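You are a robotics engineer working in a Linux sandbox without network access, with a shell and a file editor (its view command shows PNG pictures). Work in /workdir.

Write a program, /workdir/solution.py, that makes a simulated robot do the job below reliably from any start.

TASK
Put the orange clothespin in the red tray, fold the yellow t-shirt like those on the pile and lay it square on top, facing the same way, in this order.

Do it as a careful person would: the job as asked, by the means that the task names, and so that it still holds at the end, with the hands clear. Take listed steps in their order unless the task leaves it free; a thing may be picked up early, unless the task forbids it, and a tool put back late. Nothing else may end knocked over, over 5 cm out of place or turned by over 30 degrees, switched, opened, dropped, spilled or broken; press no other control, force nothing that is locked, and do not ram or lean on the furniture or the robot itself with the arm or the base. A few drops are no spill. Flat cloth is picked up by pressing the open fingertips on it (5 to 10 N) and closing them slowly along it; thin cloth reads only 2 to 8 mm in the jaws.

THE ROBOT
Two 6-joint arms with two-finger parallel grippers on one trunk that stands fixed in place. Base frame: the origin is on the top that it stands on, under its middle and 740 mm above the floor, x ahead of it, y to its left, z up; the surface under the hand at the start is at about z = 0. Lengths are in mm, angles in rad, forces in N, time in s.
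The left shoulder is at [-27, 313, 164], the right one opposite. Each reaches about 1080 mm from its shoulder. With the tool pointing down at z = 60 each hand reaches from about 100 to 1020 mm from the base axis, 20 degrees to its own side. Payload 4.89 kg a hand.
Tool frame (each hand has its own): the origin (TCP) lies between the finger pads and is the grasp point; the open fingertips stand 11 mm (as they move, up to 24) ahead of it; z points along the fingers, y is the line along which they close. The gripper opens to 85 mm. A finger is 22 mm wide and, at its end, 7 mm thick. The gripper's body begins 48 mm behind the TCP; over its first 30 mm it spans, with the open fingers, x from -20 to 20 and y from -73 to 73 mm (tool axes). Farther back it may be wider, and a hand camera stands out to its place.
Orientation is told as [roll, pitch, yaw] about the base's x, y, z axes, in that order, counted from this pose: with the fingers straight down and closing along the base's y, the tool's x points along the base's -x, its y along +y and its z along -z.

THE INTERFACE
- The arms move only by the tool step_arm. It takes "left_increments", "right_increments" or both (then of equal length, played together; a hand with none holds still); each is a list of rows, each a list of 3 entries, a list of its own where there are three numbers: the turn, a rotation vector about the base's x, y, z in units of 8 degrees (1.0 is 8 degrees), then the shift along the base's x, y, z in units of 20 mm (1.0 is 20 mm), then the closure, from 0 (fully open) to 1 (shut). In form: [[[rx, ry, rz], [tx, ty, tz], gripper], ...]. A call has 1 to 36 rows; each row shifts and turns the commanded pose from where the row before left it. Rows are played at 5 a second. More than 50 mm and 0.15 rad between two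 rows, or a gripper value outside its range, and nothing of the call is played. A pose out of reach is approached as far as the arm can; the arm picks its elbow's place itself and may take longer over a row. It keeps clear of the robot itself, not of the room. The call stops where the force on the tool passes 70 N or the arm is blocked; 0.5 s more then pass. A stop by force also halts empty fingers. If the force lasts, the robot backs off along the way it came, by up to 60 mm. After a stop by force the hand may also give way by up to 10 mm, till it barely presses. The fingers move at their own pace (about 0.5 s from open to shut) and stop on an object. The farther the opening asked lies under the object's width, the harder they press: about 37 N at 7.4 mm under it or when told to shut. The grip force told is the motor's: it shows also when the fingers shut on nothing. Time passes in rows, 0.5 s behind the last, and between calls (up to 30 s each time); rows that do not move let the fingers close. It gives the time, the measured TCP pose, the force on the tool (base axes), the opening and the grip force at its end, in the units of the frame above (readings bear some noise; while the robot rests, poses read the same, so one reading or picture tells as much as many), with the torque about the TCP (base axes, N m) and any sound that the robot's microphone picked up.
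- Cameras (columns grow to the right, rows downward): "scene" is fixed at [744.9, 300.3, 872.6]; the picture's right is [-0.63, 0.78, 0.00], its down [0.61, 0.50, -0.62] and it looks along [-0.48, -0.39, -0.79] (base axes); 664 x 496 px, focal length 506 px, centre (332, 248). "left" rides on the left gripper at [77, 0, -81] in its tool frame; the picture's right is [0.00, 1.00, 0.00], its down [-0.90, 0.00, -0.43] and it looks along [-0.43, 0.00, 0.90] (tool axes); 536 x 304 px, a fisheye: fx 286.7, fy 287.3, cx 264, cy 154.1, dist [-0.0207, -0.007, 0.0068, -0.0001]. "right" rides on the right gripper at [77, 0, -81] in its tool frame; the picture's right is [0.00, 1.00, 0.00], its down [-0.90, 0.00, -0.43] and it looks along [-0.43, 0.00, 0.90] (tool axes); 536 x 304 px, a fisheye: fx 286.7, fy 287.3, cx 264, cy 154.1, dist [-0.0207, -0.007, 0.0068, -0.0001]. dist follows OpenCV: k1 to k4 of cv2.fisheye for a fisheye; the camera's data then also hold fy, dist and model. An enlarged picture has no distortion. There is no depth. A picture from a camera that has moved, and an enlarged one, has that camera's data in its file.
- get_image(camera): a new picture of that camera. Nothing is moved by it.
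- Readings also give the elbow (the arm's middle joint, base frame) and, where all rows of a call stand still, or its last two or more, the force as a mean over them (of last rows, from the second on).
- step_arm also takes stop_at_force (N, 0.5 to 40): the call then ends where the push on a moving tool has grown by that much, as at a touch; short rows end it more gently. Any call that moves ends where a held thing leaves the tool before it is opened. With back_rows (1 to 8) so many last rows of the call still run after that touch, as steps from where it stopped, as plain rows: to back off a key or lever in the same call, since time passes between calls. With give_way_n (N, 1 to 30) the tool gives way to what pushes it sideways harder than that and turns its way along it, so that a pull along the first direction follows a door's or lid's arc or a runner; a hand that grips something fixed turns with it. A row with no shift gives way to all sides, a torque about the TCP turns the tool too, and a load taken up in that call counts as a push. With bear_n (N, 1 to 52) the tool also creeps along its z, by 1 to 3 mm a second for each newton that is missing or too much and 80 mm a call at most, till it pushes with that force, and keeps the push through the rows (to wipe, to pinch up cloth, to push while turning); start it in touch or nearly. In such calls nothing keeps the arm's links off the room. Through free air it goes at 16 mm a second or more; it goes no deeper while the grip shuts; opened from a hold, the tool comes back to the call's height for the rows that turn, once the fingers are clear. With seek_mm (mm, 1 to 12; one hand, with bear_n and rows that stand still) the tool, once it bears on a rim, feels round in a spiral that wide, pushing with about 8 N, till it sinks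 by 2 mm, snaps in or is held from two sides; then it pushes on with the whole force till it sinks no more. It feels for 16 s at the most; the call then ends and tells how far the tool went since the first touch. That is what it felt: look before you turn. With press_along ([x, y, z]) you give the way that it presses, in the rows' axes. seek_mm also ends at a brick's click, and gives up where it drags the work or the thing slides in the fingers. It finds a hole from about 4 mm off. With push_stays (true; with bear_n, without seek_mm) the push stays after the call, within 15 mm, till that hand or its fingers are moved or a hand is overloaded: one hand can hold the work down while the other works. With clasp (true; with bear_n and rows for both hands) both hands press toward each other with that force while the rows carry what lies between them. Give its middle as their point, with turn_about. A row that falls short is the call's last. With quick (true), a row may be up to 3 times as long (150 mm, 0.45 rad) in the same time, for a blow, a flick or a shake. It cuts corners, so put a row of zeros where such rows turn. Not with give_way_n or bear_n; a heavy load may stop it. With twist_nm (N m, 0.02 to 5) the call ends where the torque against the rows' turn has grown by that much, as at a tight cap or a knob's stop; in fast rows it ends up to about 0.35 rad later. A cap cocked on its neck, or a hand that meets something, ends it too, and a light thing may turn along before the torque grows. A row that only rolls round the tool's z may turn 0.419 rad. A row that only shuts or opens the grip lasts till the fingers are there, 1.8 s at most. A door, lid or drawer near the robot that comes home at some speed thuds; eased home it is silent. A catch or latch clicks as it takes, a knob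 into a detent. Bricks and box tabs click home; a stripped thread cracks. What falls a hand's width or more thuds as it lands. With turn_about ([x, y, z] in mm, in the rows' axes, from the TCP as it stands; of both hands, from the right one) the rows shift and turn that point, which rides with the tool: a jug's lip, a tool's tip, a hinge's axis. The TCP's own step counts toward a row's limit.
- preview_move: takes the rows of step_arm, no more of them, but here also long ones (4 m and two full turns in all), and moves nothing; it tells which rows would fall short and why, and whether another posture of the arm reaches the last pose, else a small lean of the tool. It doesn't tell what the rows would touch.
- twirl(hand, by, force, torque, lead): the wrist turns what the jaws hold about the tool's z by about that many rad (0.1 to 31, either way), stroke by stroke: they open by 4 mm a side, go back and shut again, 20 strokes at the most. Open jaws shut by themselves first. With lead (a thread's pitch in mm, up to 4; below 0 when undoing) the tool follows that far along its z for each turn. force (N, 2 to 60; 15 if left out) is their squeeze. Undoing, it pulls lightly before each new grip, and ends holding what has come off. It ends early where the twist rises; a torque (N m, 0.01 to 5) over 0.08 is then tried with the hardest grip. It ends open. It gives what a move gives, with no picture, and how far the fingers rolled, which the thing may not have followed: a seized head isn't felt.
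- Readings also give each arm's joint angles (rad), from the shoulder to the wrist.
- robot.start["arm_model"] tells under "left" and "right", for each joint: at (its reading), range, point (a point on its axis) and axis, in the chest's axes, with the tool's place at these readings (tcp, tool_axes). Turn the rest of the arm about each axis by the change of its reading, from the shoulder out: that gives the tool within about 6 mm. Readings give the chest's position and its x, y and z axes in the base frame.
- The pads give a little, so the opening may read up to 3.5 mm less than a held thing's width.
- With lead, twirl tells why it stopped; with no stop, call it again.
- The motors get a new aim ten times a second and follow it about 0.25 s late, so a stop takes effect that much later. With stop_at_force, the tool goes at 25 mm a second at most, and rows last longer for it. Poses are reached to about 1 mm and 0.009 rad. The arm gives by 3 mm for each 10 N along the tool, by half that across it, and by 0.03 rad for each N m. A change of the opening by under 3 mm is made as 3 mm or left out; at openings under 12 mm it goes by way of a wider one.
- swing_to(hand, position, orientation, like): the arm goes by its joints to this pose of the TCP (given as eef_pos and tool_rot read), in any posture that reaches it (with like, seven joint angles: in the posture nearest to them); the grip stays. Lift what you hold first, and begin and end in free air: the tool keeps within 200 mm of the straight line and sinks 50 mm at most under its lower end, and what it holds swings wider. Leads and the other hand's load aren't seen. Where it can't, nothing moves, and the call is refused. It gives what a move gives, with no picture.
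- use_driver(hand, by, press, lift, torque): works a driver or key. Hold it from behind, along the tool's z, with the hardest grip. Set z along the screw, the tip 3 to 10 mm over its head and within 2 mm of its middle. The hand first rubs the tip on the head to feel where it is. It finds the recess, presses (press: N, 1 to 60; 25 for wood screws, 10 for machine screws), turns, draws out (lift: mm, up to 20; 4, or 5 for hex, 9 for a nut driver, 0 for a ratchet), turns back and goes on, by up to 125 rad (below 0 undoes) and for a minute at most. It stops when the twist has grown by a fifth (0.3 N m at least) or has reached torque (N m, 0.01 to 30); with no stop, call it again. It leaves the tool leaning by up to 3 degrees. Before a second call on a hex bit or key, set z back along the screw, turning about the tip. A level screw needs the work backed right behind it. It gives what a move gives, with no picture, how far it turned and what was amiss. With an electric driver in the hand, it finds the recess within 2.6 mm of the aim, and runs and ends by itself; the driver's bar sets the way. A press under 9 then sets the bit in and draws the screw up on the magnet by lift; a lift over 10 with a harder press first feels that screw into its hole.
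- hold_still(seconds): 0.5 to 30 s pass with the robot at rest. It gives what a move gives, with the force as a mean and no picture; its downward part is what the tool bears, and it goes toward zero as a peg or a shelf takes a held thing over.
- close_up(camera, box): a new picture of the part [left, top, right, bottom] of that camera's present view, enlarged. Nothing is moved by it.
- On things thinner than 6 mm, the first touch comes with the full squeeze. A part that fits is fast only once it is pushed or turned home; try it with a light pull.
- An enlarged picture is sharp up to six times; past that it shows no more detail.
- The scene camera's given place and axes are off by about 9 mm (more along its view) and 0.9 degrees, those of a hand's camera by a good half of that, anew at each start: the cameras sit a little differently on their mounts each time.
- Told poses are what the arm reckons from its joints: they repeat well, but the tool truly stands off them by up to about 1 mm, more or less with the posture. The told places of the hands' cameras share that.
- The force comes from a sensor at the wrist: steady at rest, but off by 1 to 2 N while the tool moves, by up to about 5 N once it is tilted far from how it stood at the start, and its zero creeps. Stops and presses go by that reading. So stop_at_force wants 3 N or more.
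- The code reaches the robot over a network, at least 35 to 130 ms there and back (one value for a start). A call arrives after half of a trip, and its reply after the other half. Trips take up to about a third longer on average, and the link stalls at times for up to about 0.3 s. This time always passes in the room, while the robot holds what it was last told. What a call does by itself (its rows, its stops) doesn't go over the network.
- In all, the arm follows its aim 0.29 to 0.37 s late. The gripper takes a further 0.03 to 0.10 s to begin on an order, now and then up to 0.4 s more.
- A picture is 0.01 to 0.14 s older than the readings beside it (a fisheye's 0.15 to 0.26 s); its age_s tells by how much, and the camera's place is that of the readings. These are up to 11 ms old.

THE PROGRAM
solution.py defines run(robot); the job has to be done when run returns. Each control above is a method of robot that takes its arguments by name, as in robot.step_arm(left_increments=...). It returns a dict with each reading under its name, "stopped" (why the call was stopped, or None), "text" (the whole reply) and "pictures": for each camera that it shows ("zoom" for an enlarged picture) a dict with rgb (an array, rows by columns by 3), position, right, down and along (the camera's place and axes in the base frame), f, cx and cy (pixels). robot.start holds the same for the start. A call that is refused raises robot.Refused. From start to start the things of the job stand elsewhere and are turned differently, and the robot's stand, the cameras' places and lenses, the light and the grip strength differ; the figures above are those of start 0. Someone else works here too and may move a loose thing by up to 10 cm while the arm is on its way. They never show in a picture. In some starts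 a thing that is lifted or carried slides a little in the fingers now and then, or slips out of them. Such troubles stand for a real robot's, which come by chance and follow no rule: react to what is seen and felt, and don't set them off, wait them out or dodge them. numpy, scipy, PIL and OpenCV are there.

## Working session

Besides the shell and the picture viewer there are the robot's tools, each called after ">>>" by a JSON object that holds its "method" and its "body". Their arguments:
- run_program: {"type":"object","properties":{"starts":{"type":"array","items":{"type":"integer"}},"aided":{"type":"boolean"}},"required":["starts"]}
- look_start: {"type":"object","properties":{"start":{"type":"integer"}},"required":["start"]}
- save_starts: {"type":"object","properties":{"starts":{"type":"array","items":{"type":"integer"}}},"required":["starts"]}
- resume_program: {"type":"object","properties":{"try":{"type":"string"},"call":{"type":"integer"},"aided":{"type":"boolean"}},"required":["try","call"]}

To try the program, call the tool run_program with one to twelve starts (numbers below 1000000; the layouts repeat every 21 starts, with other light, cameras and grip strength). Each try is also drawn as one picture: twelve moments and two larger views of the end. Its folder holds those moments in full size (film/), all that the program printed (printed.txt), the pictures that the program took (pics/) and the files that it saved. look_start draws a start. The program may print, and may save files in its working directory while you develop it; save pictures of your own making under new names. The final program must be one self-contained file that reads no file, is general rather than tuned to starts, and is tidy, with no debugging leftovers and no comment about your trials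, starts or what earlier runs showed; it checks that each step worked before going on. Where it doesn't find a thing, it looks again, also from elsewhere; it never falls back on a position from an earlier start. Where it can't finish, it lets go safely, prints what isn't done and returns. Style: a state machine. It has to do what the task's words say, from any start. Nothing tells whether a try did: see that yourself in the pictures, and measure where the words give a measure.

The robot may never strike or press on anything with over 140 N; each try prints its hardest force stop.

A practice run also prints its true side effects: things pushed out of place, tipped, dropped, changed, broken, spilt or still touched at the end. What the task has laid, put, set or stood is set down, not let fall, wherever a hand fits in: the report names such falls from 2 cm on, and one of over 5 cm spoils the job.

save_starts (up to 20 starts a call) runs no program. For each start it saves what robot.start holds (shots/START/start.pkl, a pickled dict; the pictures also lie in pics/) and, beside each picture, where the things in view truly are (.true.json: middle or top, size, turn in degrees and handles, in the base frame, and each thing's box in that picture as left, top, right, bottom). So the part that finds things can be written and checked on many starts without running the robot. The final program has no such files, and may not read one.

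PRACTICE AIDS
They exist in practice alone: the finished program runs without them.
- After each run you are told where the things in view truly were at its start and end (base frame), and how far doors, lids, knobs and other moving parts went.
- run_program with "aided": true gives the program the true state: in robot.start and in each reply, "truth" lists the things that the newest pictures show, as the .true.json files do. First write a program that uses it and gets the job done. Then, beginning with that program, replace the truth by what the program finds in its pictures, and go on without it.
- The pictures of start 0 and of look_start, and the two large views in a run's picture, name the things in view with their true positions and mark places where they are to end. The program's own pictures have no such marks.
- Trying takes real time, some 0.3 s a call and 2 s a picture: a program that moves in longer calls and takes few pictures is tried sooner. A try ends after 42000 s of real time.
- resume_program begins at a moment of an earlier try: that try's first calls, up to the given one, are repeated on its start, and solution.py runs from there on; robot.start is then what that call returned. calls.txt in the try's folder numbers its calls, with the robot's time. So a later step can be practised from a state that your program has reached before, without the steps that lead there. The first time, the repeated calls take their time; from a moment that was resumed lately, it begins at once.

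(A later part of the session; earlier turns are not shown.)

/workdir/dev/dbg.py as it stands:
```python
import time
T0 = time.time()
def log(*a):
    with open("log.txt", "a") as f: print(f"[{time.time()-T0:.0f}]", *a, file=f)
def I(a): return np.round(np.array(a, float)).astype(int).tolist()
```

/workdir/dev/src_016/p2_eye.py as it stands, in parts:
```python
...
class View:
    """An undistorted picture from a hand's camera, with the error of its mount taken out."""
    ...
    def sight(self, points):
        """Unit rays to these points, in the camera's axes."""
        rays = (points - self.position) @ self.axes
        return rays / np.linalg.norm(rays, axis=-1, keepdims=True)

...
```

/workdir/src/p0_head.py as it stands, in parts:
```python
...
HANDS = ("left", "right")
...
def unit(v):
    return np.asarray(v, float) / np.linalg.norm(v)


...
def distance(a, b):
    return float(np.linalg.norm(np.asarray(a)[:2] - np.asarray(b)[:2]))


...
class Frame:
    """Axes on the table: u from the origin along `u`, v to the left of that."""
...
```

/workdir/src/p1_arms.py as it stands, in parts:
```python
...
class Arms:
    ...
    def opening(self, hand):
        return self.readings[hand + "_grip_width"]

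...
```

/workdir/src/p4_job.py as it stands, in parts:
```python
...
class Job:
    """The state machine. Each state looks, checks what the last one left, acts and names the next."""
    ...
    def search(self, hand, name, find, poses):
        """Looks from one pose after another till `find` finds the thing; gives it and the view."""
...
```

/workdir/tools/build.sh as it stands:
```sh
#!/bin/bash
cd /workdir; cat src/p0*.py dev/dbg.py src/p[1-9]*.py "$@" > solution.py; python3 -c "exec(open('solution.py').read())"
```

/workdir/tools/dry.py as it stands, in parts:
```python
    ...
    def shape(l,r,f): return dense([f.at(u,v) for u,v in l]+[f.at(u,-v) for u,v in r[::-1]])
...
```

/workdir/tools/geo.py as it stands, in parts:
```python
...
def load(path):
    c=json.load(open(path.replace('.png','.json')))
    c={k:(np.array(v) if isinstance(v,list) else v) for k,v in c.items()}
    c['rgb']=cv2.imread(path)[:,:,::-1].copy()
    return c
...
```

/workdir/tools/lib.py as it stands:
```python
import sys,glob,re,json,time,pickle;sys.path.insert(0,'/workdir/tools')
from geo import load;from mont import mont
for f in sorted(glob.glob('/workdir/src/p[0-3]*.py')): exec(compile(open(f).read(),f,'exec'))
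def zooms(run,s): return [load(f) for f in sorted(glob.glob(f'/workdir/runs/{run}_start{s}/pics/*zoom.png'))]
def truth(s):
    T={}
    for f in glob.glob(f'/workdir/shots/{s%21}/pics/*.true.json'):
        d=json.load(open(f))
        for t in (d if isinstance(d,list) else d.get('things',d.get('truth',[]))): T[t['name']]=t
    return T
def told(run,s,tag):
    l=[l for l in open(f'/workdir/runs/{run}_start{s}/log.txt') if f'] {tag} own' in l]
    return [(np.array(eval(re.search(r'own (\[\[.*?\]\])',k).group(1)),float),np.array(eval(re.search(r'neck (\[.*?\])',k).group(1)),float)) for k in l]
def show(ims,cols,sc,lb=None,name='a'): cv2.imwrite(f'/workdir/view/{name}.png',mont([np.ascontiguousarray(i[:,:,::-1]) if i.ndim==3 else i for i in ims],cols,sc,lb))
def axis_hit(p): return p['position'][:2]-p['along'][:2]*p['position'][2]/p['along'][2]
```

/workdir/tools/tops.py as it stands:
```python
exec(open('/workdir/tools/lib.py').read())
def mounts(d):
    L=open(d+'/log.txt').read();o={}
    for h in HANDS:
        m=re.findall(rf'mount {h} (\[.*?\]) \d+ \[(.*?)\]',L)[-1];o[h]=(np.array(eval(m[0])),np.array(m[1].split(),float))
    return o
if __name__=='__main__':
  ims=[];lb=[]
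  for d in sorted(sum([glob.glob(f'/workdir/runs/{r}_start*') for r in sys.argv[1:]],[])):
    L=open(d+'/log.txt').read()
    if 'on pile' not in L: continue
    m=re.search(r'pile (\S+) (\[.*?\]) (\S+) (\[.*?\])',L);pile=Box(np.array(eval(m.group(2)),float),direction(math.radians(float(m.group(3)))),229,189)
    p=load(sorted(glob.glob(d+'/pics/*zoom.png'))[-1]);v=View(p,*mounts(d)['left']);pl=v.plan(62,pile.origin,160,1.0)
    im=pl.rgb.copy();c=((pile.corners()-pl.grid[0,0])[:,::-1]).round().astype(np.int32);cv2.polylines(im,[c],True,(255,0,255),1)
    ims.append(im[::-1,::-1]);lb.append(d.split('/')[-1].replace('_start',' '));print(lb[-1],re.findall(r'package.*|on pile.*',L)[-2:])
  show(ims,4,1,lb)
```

>>> {"method": "resume_program", "body": {"try": "019_start105", "call": 62}}

```text
start 105: the program ran to its end; ended at 107 s after 12 calls; force stops 0; side effects: wj tee is still touched; picture: runs/020_start105/film.png
truly, at the start (base frame, mm): orange clothespin middle [370.0, 253.0, 8.0], turned 159.0 degrees; red tray inside top [288.0, 155.0, 15.0], turned -90.0 degrees; yellow t-shirt middle [424.0, -478.0, 28.0], its own corners (two of the hem, then the upper outer ends) [[373.0, -437.0, 2.0], [365.0, -528.0, 2.0], [383.0, -566.0, 1.0], [416.0, -385.0, 1.0]], the middle of its top edge [508.0, -537.0, 2.0], 20% lying open; red tray middle [288.0, 155.0, 26.0], turned -90.0 degrees
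truly, at the end (base frame, mm): orange clothespin middle [288.0, 155.0, 23.0], turned 139.0 degrees; red tray inside top [288.0, 155.0, 15.0], turned -90.0 degrees; yellow t-shirt middle [430.0, -11.0, 288.0], its own corners (two of the hem, then the upper outer ends) [[369.0, -16.0, 221.0], [409.0, -85.0, 205.0], [472.0, 9.0, 108.0], [441.0, -4.0, 383.0]], the middle of its top edge [397.0, 0.0, 170.0], 12% lying open
```

```bash
cd /workdir && cat runs/020_start105/log.txt | cut -c1-330; ls runs/020_start105/pics
```

```text
[332] start 97.2 [(4.4, [0.7, 0.0, -0.3], 25.4, [428, -380, 62]), (4.4, [0.7, -0.3, -0.2], 5.3, [418, -577, 61])]
[360] (200, 120, None) 99.6 [(4.4, [0.3, 0.3, -0.5], 26.5, [460, -80, 200]), (4.4, [1.6, -1.1, -0.4], 4.4, [460, -320, 200])]
[381] (320, 140, None) 101.3 [(4.4, [0.7, 0.1, -0.6], 26.0, [480, -60, 320]), (4.4, [1.0, -0.3, 0.4], 4.8, [480, -340, 320])]
[400] (400, 150, None) 102.9 [(4.4, [0.8, -0.6, -0.6], 26.1, [480, -50, 400]), (4.4, [1.6, 0.3, 0.0], 5.0, [480, -350, 400])]
[416] (400, 150, None) 104.2 [(4.4, [1.2, -0.6, -0.6], 25.5, [480, -50, 400]), (4.4, [1.7, 0.4, -0.3], 4.3, [480, -350, 400])]
[433] (400, 175, None) 105.5 [(4.4, [0.6, -3.6, -0.2], 25.6, [460, -25, 400]), (4.4, [1.3, 3.6, 0.2], 5.0, [460, -375, 400])]
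[447] LAG 1.1 stopped in row 3 (right hand): the held thing left the tool; the commanded pose is now the measured one {'left': ([0.0, 1.0, -0.0], [440, 0, 400]), 'right': ([0.0, -0.0, -0.0], [440, -400, 400])} 0]]
stopped in row 3 (right hand): the held thing left the tool; the commanded pose is now the measured one
[447] (400, 200, 'stopped in row 3 (right hand): the held thing left the tool; the commanded pose is now the measured one') 106.5 [(4.4, [0.6, 0.2, -0.4], 25.7, [440, 1, 400]), (2.3, [1.2, -0.8, 0.2], 0.0, [440, -400, 400])]
079_scene.json
079_scene.png
081_scene.json
081_scene.png
083_scene.json
083_scene.png
085_scene.json
085_scene.png
087_scene.json
087_scene.png
089_scene.json
089_scene.png
```

```bash
cd /workdir && cat > dev/r8.py <<'E'


def run(robot):
    job = Job(robot); arms = job.arms
    def rep(tag):
        log(tag, arms.readings["t"], [(arms.opening(h), arms.readings[h + "_finger_force"]) for h in HANDS], arms.readings["stopped"])
    def g(*ws):
        arms.readings.update(robot.step_arm(right_increments=[[[0, 0, 0], [0, 0, 0], 1 - w / 85] for w in ws])); rep(ws)
    rep("start")
    g(0, 0)
    g(1.0); g(0)
    g(3.5); g(0)
    g(6.0); g(0)
    g(9.0, 0)
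E
tools/build.sh dev/r8.py
```

```text
(no output)
```

>>> {"method": "resume_program", "body": {"try": "019_start105", "call": 62}}

```text
start 105: the program ran to its end; ended at 120 s after 8 calls; force stops 0; side effects: wj tee is still touched; picture: runs/021_start105/film.png
truly, at the start (base frame, mm): orange clothespin middle [370.0, 253.0, 8.0], turned 159.0 degrees; red tray inside top [288.0, 155.0, 15.0], turned -90.0 degrees; yellow t-shirt middle [424.0, -478.0, 28.0], its own corners (two of the hem, then the upper outer ends) [[373.0, -437.0, 2.0], [365.0, -528.0, 2.0], [383.0, -566.0, 1.0], [416.0, -385.0, 1.0]], the middle of its top edge [508.0, -537.0, 2.0], 20% lying open; red tray middle [288.0, 155.0, 26.0], turned -90.0 degrees
truly, at the end (base frame, mm): orange clothespin middle [288.0, 155.0, 23.0], turned 139.0 degrees; red tray inside top [288.0, 155.0, 15.0], turned -90.0 degrees; yellow t-shirt middle [433.0, -471.0, 36.0], its own corners (two of the hem, then the upper outer ends) [[390.0, -418.0, 2.0], [370.0, -528.0, 2.0], [418.0, -572.0, 47.0], [427.0, -384.0, 50.0]], the middle of its top edge [510.0, -534.0, 2.0], 19% lying open
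```

```bash
cd /workdir && cat runs/021_start105/log.txt | cut -c1-330; rm -f view/a.png; python3 - <<'E'
exec(open('tools/lib.py').read())
show([load(f)['rgb'] for f in sorted(glob.glob('runs/020_start105/pics/*scene.png'))],3,0.65)
E
```

```text
[23] start 97.2 [(4.4, 25.4), (4.4, 5.3)] None
[42] (0, 0) 98.2 [(4.4, 26.2), (4.4, 4.8)] None
[141] (1.0,) 103.9 [(4.4, 25.5), (4.4, 4.8)] None
[214] (0,) 109.5 [(4.4, 26.1), (4.4, 4.4)] None
[225] (3.5,) 110.3 [(4.4, 25.7), (4.4, 5.3)] None
[241] (0,) 111.6 [(4.4, 26.0), (3.1, 25.3)] None
[258] (6.0,) 113.0 [(4.4, 26.0), (3.6, 0.1)] None
[276] (0,) 114.0 [(4.4, 26.1), (1.7, 26.4)] None
[351] (9.0, 0) 120.1 [(4.4, 25.9), (1.7, 19.0)] None
```

View /workdir/view/a.png

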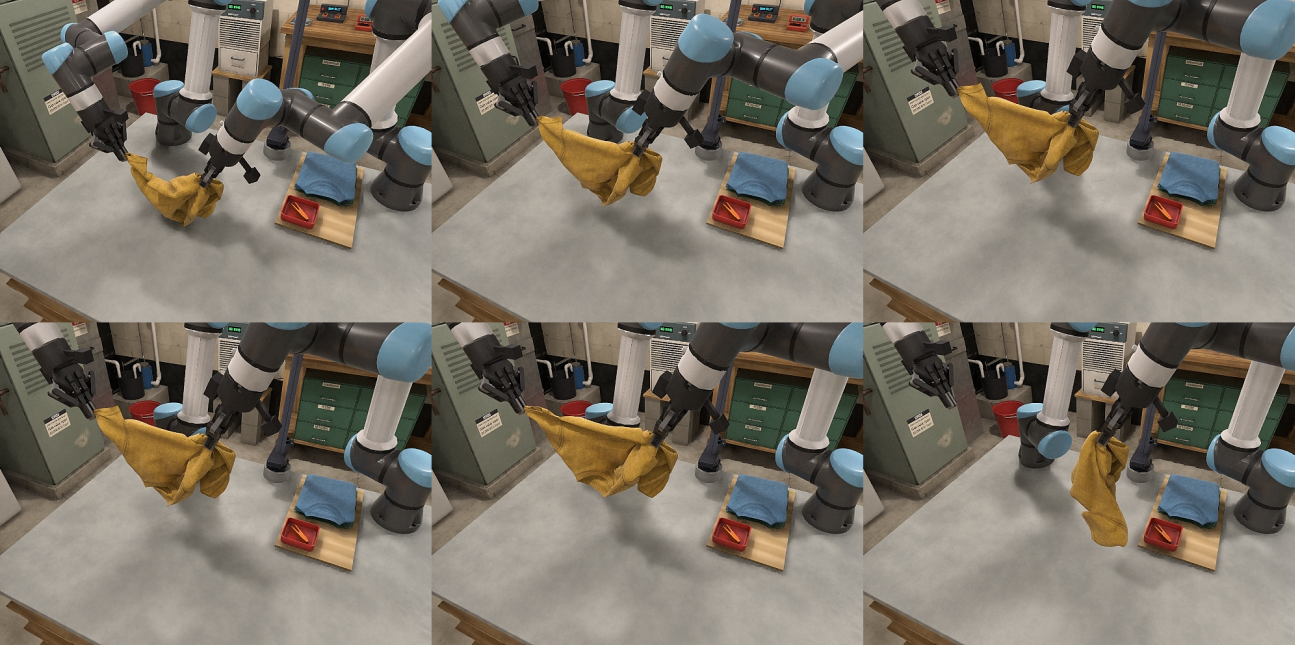

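```bash
cd /workdir; rm -f view/a.png; python3 - <<'E'
exec(open('tools/tops.py').read().split("if __name__")[0])
ims=[];lb=[]
for r,s in [('019',k) for k in(105,109,101,110,102,108,114,116)]:
    d=f'runs/{r}_start{s}';L=open(d+'/log.txt').read();M=mounts(d)
    c=np.array(eval(re.search(r'cuffs (\[\[.*?\]\])',L).group(1)),float)
    Z=zooms(r,s);p=[p for p in Z if p['position'][2]<260 and distance(p['position'],c[0])<160][0]
    v=View(p,*M['left']);ac=unit(c[0]-c[1]);F=Frame(c[0],ac)
    g=np.arange(-75,75,.47);G=F.origin+(-g[:,None,None])*F.u+(-g[None,:,None])*F.v
    rays=v.sight(np.dstack([G,np.full(G.shape[:2],5.)]));px=(v.centre+v.focal*rays[...,:2]/rays[...,2:]).astype(np.float32)
    im=cv2.remap(np.ascontiguousarray(p['rgb']),px,None,cv2.INTER_CUBIC)
    for sg in(1,-1): cv2.rectangle(im,(int((75-sg*31)/.47),int((75-11)/.47)),(int((75-sg*38)/.47),int((75+11)/.47)),(255,0,255),1)
    ims.append(im);lb.append(f"{s} {re.findall(r'hold ..(?:.left.), ([0-9.]+)',L)[:2]}");print(s,p['position'].round()-[*c[0],0])
show(ims,4,1,lb)
E
```

```text
105 [  7. 145. 173.]
109 [-31. 140. 174.]
101 [-76. 121. 174.]
110 [-43. 138. 174.]
102 [ 10. 143. 174.]
108 [-61. 130. 173.]
114 [-67. 128. 173.]
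116 [-86. 118. 172.]
```

View /workdir/view/a.png

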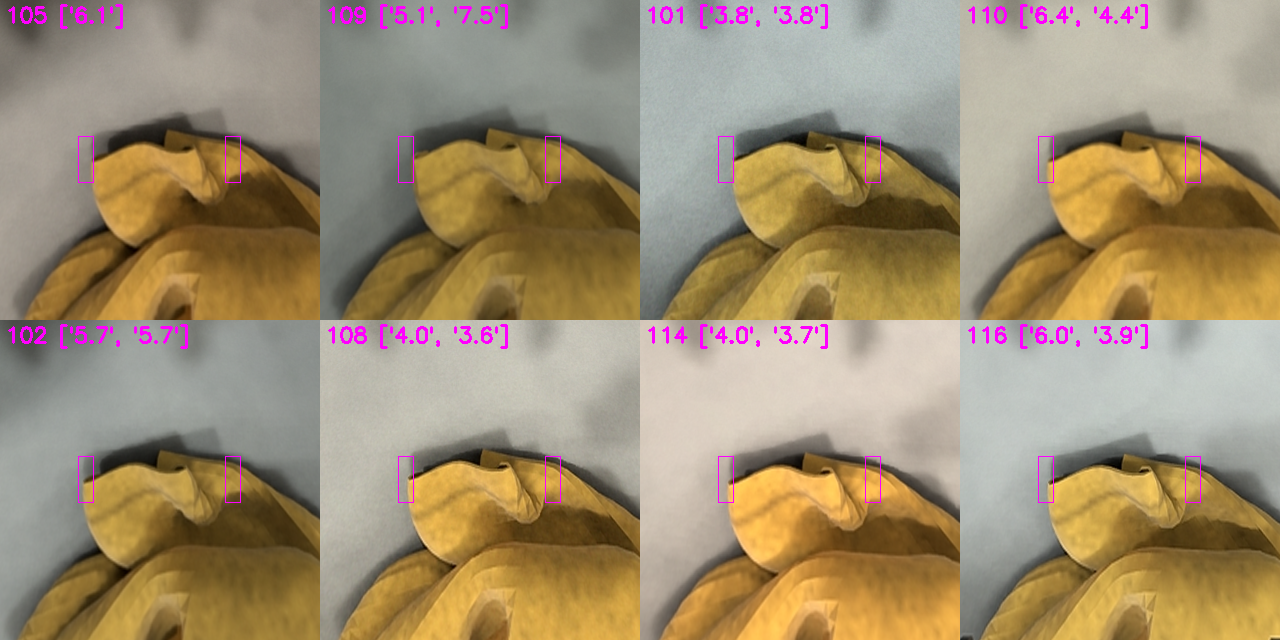

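```bash
cd /workdir; ls; wc -l src/*.py; cat tools/build.sh; cat tools/ed.py
```

```text
dev
pics
runs
shots
solution.py
src
start0
tools
view
  114 src/p0_head.py
  176 src/p1_arms.py
  135 src/p2_eye.py
  195 src/p3_find.py
  484 src/p4_job.py
 1104 total
#!/bin/bash
cd /workdir; cat src/p0*.py dev/dbg.py src/p[1-9]*.py "$@" > solution.py; python3 -c "exec(open('solution.py').read())"
class F:
    def __init__(s,p): s.p='/workdir/src/'+p;s.s=open(s.p).read()
    def rep(s,a,b):
        assert s.s.count(a)==1,(s.s.count(a),a);s.s=s.s.replace(a,b);s.save()
    def between(s,a,b,new):
        i=s.s.index(a);j=s.s.index(b,i);s.s=s.s[:i]+new+s.s[j:];s.save()
    def save(s): open(s.p,'w').write(s.s)
```

```bash
cd /workdir; cat src/p0_head.py src/p1_arms.py src/p2_eye.py
```

```text
"""Clothespin into the tray, then the t-shirt folded and laid on the pile.

Lengths are in mm and angles in rad, in the robot's base frame. On the shirt, u runs from the
neck to the hem and v across it. The left hand's camera watches the tray, the clothespin and
the pile; the right hand's camera watches the shirt.
"""
import itertools
import math
from collections import Counter
from contextlib import suppress
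from dataclasses import dataclass

import cv2
import numpy as np
from scipy.optimize import least_squares
from scipy.spatial.transform import Rotation

HANDS = ("left", "right")
SIDE = {"left": 1, "right": -1}
SHOULDER = {"left": np.array([60.0, 420.0]), "right": np.array([60.0, -420.0])}
TOOL_DOWN = np.diag([-1.0, 1.0, -1.0])
CAMERA_ON_TOOL = np.array([77.0, 0.0, -81.0])
CAMERA_PITCH = 0.4445
AHEAD, LEFTWARD = np.array([1.0, 0.0]), np.array([0.0, 1.0])
BOARD_TOP, TRAY_FLOOR, TRAY_RIM, PIN_HEIGHT = 11.0, 4.0, 41.0, 16.0


class Setback(Exception):
    """A step did not work; the job looks again and goes on from what it sees."""


# ---------------------------------------------------------------- plane geometry

def unit(v):
    return np.asarray(v, float) / np.linalg.norm(v)


def perp(v):
    return np.array([-v[1], v[0]])


def direction(a):
    return np.array([math.cos(a), math.sin(a)])


def turned(v, a):
    return v[0] * direction(a) + v[1] * perp(direction(a))


def angle(v):
    return math.atan2(v[1], v[0])


def wrap(a):
    return (a + math.pi) % (2 * math.pi) - math.pi


def distance(a, b):
    return float(np.linalg.norm(np.asarray(a)[:2] - np.asarray(b)[:2]))


@dataclass
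class Frame:
    """Axes on the table: u from the origin along `u`, v to the left of that."""
    origin: np.ndarray
    u: np.ndarray

    @property
    def v(self):
        return perp(self.u)

    def at(self, u, v=0.0):
        return self.origin + u * self.u + v * self.v

    def local(self, points):
        return (np.asarray(points) - self.origin) @ np.array([self.u, self.v]).T


@dataclass
class Box(Frame):
    """A rectangle about the origin, with its length along u."""
    length: float
    width: float

    def corners(self):
        return np.array([self.at(a * self.length / 2, b * self.width / 2)
                         for a, b in ((1, 1), (1, -1), (-1, -1), (-1, 1))])


def box_around(points, along=None):
    """The least rectangle round the points; u runs along its longer side, or nearest to `along`."""
    centre, _, degrees = cv2.minAreaRect(np.float32(points))
    ways = [direction(math.radians(degrees + 90 * k)) for k in range(4)]
    u = max(ways, key=lambda way: np.ptp(points @ way) if along is None else way @ along)
    return Box(np.array(centre), u, np.ptp(points @ u), np.ptp(points @ perp(u)))


def area(outline):
    return cv2.contourArea(np.float32(outline))


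def hull(points):
    return cv2.convexHull(np.float32(points))[:, 0]


def depth_in(outline, point):
    """How far the point lies inside the outline; negative outside."""
    return cv2.pointPolygonTest(np.float32(outline), (float(point[0]), float(point[1])), True)


def farthest(points, way):
    return points[np.argmax(points @ way)]


# ---------------------------------------------------------------- poses of a hand

def pose(xy, z, yaw, lean=(0.0, 0.0), width=0.0):
    """The point between the fingertips, the yaw, the lean (towards where the wrist is shifted)
    and the opening. Poses are interpolated as plain vectors."""
    return np.array([xy[0], xy[1], z, yaw, lean[0], lean[1], width], float)


def moved(p, xy=(0.0, 0.0), z=0.0, width=None):
    return pose(p[:2] + xy, p[2] + z, p[3], p[4:6], p[6] if width is None else width)


def turn_of(p):
    return Rotation.from_rotvec([-p[5], p[4], 0]) * Rotation.from_rotvec([0, 0, p[3]])


def axes_of(p):
    return turn_of(p).as_matrix() @ TOOL_DOWN


def tips_ahead(width):
    """How far the fingertips stand ahead of the TCP: they swing on links as they close."""
    return 24 - 57.15 * (0.9947 - math.sqrt(1 - (width / 114.3 - 0.103) ** 2))


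def tcp_of(p):
    return p[:3] - tips_ahead(p[6]) * axes_of(p)[:, 2]


def resting(p, z):
    """The pose, at the height where the lowest corner of a fingertip is at z."""
    slope = np.abs(axes_of(p)[2])
    return moved(p, z=z - p[2] + 11 * slope[0] + (p[6] / 2 + 7) * slope[1])


def backed(p, way):
    """The pose drawn back along the fingers."""
    back = -way * axes_of(p)[:, 2]
    return moved(p, back[:2], back[2])


def heading(hand, xy):
    """The way the arm points with its wrist over xy; the wrist turns half a turn either way of it."""
    way = np.asarray(xy)[:2] - SHOULDER[hand]
    return angle(way) + SIDE[hand] * math.asin(min(1.0, 133 / np.linalg.norm(way)))


def yaw_closing(hand, xy, closing):
    """Of the two yaws that close the fingers along this line, the one nearer the arm's heading."""
    middle = heading(hand, xy)
    return middle + wrap(2 * (angle(closing) - math.pi / 2 - middle)) / 2


def view_pose(target, height, yaw=0.0, tilt=0.0):
    """The open hand with its camera aimed at the target, `tilt` off the vertical."""
    p = pose((0, 0), 0, yaw, (CAMERA_PITCH - tilt) * direction(yaw), 85)
    eye = np.asarray(target)[:2] - height * math.tan(tilt) * direction(yaw)
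    p[:3] = [*eye, height] - axes_of(p) @ (CAMERA_ON_TOOL - [0, 0, tips_ahead(85)])
    return p


def pinch_path(inner, outward, width, yaw, thickness, roll=(0.0, 0.0)):
    """Poses that close the jaws over an edge: one finger stays on the cloth at `inner`, the other
    slides in along the table from `width` farther out."""
    path = []
    for opening in np.linspace(width, 0, math.ceil(width / 9.5) + 1):
        pitch = min(0.4, math.asin(thickness / max(opening, 12)))
        middle = inner + outward * (0.12 * (width - opening) + opening / 2 * math.cos(pitch))
        path.append(resting(pose(middle, 0, yaw, pitch * outward + roll, opening), -2.0))
    return path


def both(make):
    """{hand: make(hand, side)}, where side is 1 for the left hand and -1 for the right."""
    return {hand: make(hand, SIDE[hand]) for hand in HANDS}


def in_turn(*stations):
    """Paths of both hands through these pairs of poses."""
    return both(lambda hand, _: [station[hand] for station in stations])


# ---------------------------------------------------------------- the arms

class Arms:
    """Moves the hands along paths ({hand: [poses]}) and keeps track of where they were sent."""

    def __init__(self, robot):
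        self.robot, self.readings = robot, dict(robot.start)
        self.at = both(lambda hand, _: self.measured(hand, min(85.0, self.opening(hand))))

    def opening(self, hand):
        return self.readings[hand + "_grip_width"]

    def measured(self, hand, width):
        turn = Rotation.from_euler("xyz", self.readings[hand + "_tool_rot"])
        up = turn.apply([0, 0, 1])
        lean = up[:2] / np.sinc(math.acos(min(1.0, up[2])) / math.pi)
        yaw = (Rotation.from_rotvec([lean[1], -lean[0], 0]) * turn).as_rotvec()[2]
        joints = self.readings[hand + "_joint angles"]
        unwound = SIDE[hand] * (joints[6] - joints[0])
        p = pose((0, 0), 0, unwound + wrap(yaw - unwound), lean, width)
        p[:3] = self.readings[hand + "_eef_pos"] + tips_ahead(width) * axes_of(p)[:, 2]
        return p

    def rows(self, paths, step, turn):
        """Rows of at most `step` mm and `turn` rad, equally many for each hand."""
        def row(a, b):
            return [((turn_of(b) * turn_of(a).inv()).as_rotvec() / math.radians(8)).tolist(),
                    ((tcp_of(b) - tcp_of(a)) / 20).tolist(), float(np.clip(1 - b[6] / 85, 0, 1))]

        def size(r):
            return max(np.linalg.norm(r[0]) * math.radians(8) / turn, np.linalg.norm(r[1]) * 20 / step)

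        rows = {hand: [] for hand in paths}
        for leg in zip(*[zip([self.at[hand]] + path, path) for hand, path in paths.items()]):
            count, excess = 0, 1.1
            while excess > 1:
                count = max(count + 1, math.ceil(count * excess))
                stations = [np.linspace(a, b, count + 1) for a, b in leg]
                parts = [[row(a, b) for a, b in zip(s, s[1:])] for s in stations]
                excess = max(size(r) for part in parts for r in part)
            for hand, part in zip(paths, parts):
                rows[hand] += part
        return rows

    def play(self, paths, step, turn, **options):
        """Plays the paths; returns why they were cut short, or None."""
        rows, trouble = self.rows(paths, step, turn), None
        for first in range(0, len(next(iter(rows.values()))), 36):
            part = {hand + "_increments": rows[hand][first:first + 36] for hand in paths}
            reply = self.robot.step_arm(**part, **options)
            self.readings.update(reply)
            trouble = reply["stopped"] or ("out of reach" if "out of reach" in reply["text"] else None)
            if trouble:
                break
        reached = {hand: self.measured(hand, path[-1][6]) for hand, path in paths.items()}
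        lag = max(np.linalg.norm(reached[hand][:3] - path[-1][:3]) for hand, path in paths.items())
        log("LAG", round(lag, 1), trouble, {h: ((reached[h] - p[-1])[:3].round().tolist(), I(p[-1][:3])) for h, p in paths.items()}, reply["text"].split("chest axes")[-1][50:400]) if lag > 5 or trouble else None
        trouble = trouble or ("out of reach" if lag > 15 else None)
        self.at.update(reached if trouble else {hand: path[-1] for hand, path in paths.items()})
        return trouble

    def move(self, paths, step=48.0):
        trouble = self.play(paths, step, 0.145)
        if trouble:
            raise Setback(f"a move was cut short ({trouble})")

    def travel(self, paths):
        """A fast move through free air that ends at rest."""
        trouble = self.play({hand: path + [path[-1]] * 3 for hand, path in paths.items()}, 95, 0.3, quick=True)
        for hand in paths:
            self.at[hand] = self.measured(hand, self.at[hand][6])
        if trouble:
            raise Setback(f"a move was cut short ({trouble})")

    def touch(self, hand, depth):
        """Lowers the hand gently till it meets something; tells whether it did."""
        return self.play({hand: [moved(self.at[hand], z=-depth)]}, 2.0, 0.145, stop_at_force=4) is not None

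    def first_in_reach(self, choices):
        """The first of these paths that the arms can follow."""
        for paths in choices:
            ever_longer = (self.rows(paths, 40 * k, 0.15 * k) for k in range(1, 20))
            rows = next(rows for rows in ever_longer if all(len(part) <= 36 for part in rows.values()))
            reply = self.robot.preview_move(**{hand + "_increments": rows[hand] for hand in paths})
            if "fall short" not in reply["text"]:
                return paths
        raise Setback("no posture reaches there")

    def picture(self, hand, half=150):
        reply = self.robot.close_up(camera=hand, box=[264 - half, 154 - half, 264 + half, 154 + half])
        self.readings.update(reply)
        return reply["pictures"]["zoom"]


# ---------------------------------------------------------------- cameras

class View:
    """An undistorted picture from a hand's camera, with the error of its mount taken out."""

    def __init__(self, picture, mount=(0.0,) * 6, grey=(0.0, 0.0)):
        self.picture, self.grey = picture, grey
        self.position, self.axes = self.placed(mount)
        self.centre, self.focal = np.array([picture["cx"], picture["cy"]]), picture["f"]

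    def placed(self, mount):
        axes = np.array([self.picture[k] for k in ("right", "down", "along")], float).T
        return self.picture["position"] + axes @ mount[:3], axes @ Rotation.from_rotvec(mount[3:]).as_matrix()

    def sight(self, points):
        """Unit rays to these points, in the camera's axes."""
        rays = (points - self.position) @ self.axes
        return rays / np.linalg.norm(rays, axis=-1, keepdims=True)

    def plan(self, z, around=None, half=None, step=1.0):
        """The picture as seen straight down on the level z: all of it, or `half` mm round a spot."""
        if around is None:
            way = (z - self.position[2]) / self.axes[2, 2]
            around, half = self.position[:2] + way * self.axes[:2, 2], round(0.9 * way)
        ticks = np.arange(-half, half, step)
        grid = around + ticks[:, None, None] * AHEAD + ticks[None, :, None] * LEFTWARD
        rays = self.sight(np.dstack([grid, np.full(grid.shape[:2], z)]))
        pixel = (self.centre + self.focal * rays[..., :2] / np.maximum(rays[..., 2:], 1e-3)).astype(np.float32)
        rgb = np.ascontiguousarray(self.picture["rgb"])
        seen = cv2.remap(np.ones(rgb.shape[:2], np.uint8), pixel, None, cv2.INTER_NEAREST) > 0
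        return Plan(cv2.remap(rgb, pixel, None, cv2.INTER_LINEAR), seen, grid, step, self.grey)


def tint(rgb):
    """ln(red / green) and ln(green / blue), which shade and brightness leave alone."""
    light = np.log(cv2.GaussianBlur(rgb.astype(np.float32), (0, 0), 1.0) + 4)
    return light[..., :2] - light[..., 1:]


def table_tint(pictures):
    """The camera's colour cast, from the grey that fills most of these pictures."""
    tints = np.vstack([tint(p["rgb"])[::4, ::4].reshape(-1, 2) for p in pictures])
    grey = np.zeros(2)
    for width in (0.3, 0.15, 0.08):
        grey = np.median(tints[np.abs(tints - grey).max(axis=1) < width], axis=0)
    return grey


COLOURS = {  # least and most of each of the two tints
    "yellow": ((0.03, 0.42), (0.42, 2.5)),
    "orange": ((0.42, 0.36), (1.3, 2.5)),
    "pale orange": ((0.36, 0.27), (1.3, 2.5)),
    "red": ((0.60, -0.3), (2.5, 0.30)),
    "blue": ((-1.5, -1.0), (-0.17, -0.10)),
    "wood": ((0.10, 0.20), (0.35, 0.42)),
}


class Plan:
    """A top view: `grid` holds each pixel's place on the table."""

    def __init__(self, rgb, seen, grid, step, grey):
        self.rgb, self.seen, self.grid, self.step = rgb, seen, grid, step
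        self.tint = tint(rgb) - grey

    def places(self, columns_rows):
        return self.grid[0, 0] + self.step * np.asarray(columns_rows, float)[..., ::-1]

    def mask(self, colour):
        least, most = COLOURS[colour]
        hits = ((self.tint > least) & (self.tint < most)).all(axis=2) & self.seen & (self.rgb.max(axis=2) > 22)
        return cv2.morphologyEx(hits.astype(np.uint8), cv2.MORPH_OPEN, np.ones((3, 3)))

    def patches(self, colour, least_area):
        """The outlines of the patches of this colour, as places on the table, the largest first."""
        mask = cv2.morphologyEx(self.mask(colour), cv2.MORPH_CLOSE, np.ones((5, 5)))
        outlines = cv2.findContours(mask, cv2.RETR_EXTERNAL, cv2.CHAIN_APPROX_NONE)[0]
        outlines = sorted(outlines, key=cv2.contourArea, reverse=True)
        return [self.places(o[:, 0]) for o in outlines if cv2.contourArea(o) * self.step ** 2 > least_area]


def landmarks(view, around):
    """Features near the table top: their places, rays and descriptors."""
    level = 15.0
    plan = view.plan(level, around, 260, 0.8)
    grey = cv2.cvtColor(plan.rgb, cv2.COLOR_RGB2GRAY)
    grey[~plan.seen] = np.median(grey[plan.seen])
    grey = cv2.createCLAHE(3, (4, 4)).apply(cv2.GaussianBlur(grey, (0, 0), 0.9))
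    inside = cv2.erode(plan.seen.astype(np.uint8), np.ones((15, 15)))
    sift = cv2.SIFT_create(2500, contrastThreshold=0.01)
    spots = {(round(k.pt[0]), round(k.pt[1])): k for k in sift.detect(grey, inside)}
    upright = [cv2.KeyPoint(*k.pt, k.size, 0, k.response, k.octave) for k in spots.values()]
    upright, descriptors = sift.compute(grey, upright)
    places = plan.places(np.reshape([k.pt for k in upright], (-1, 2)))
    return places, view.sight(np.column_stack([places, np.full(len(places), level)])), descriptors


def ray_gaps(first, second, rays_first, rays_second, mount):
    """By how much the rays of two views miss each other, and the heights where they meet."""
    (p, axes_p), (q, axes_q) = first.placed(mount), second.placed(mount)
    a, b = rays_first @ axes_p.T, rays_second @ axes_q.T
    normal = np.cross(a, b)
    size = np.linalg.norm(normal, axis=1) + 1e-9
    reach = np.einsum("ij,ij->i", np.cross(q - p, b), normal) / size ** 2
    return normal @ (q - p) / size, p[2] + a[:, 2] * reach


def calibrate(pictures, around):
    """The mount error (shift, turn) that makes several views of one spot agree, and how many
    features support it."""
    views = [View(p) for p in pictures]
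    marks = [landmarks(v, around) for v in views]
    pairs = []
    for i, (places, rays, descriptors) in enumerate(marks):
        for j, (other_places, other_rays, other_descriptors) in enumerate(marks[:i]):
            if min(len(places), len(other_places)) < 3:
                continue
            near = (np.linalg.norm(places[:, None] - other_places[None], axis=2) < 60).astype(np.uint8)
            found = cv2.BFMatcher().knnMatch(descriptors, other_descriptors, k=2, mask=near)
            found = [m[0] for m in found if len(m) == 2 and m[0].distance < 0.75 * m[1].distance]
            a, b = rays[[m.queryIdx for m in found]], other_rays[[m.trainIdx for m in found]]
            gap, z = ray_gaps(views[i], views[j], a, b, np.zeros(6))
            likely = (np.abs(gap) < 30) & (z > -100) & (z < 160)
            pairs.append((views[i], views[j], a[likely], b[likely]))
    spread = np.array([4, 4, 4, 0.01, 0.01, 0.015])

    def misfit(x):
        return np.concatenate([ray_gaps(*pair, x * spread)[0] / 0.7 for pair in pairs] + [x])

    x = np.zeros(6)
    for scale in (10, 3, 1):
        x = least_squares(misfit, x, loss="cauchy", f_scale=scale).x
    return x * spread, int((np.abs(misfit(x)[:-6]) < 1.5).sum())
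```

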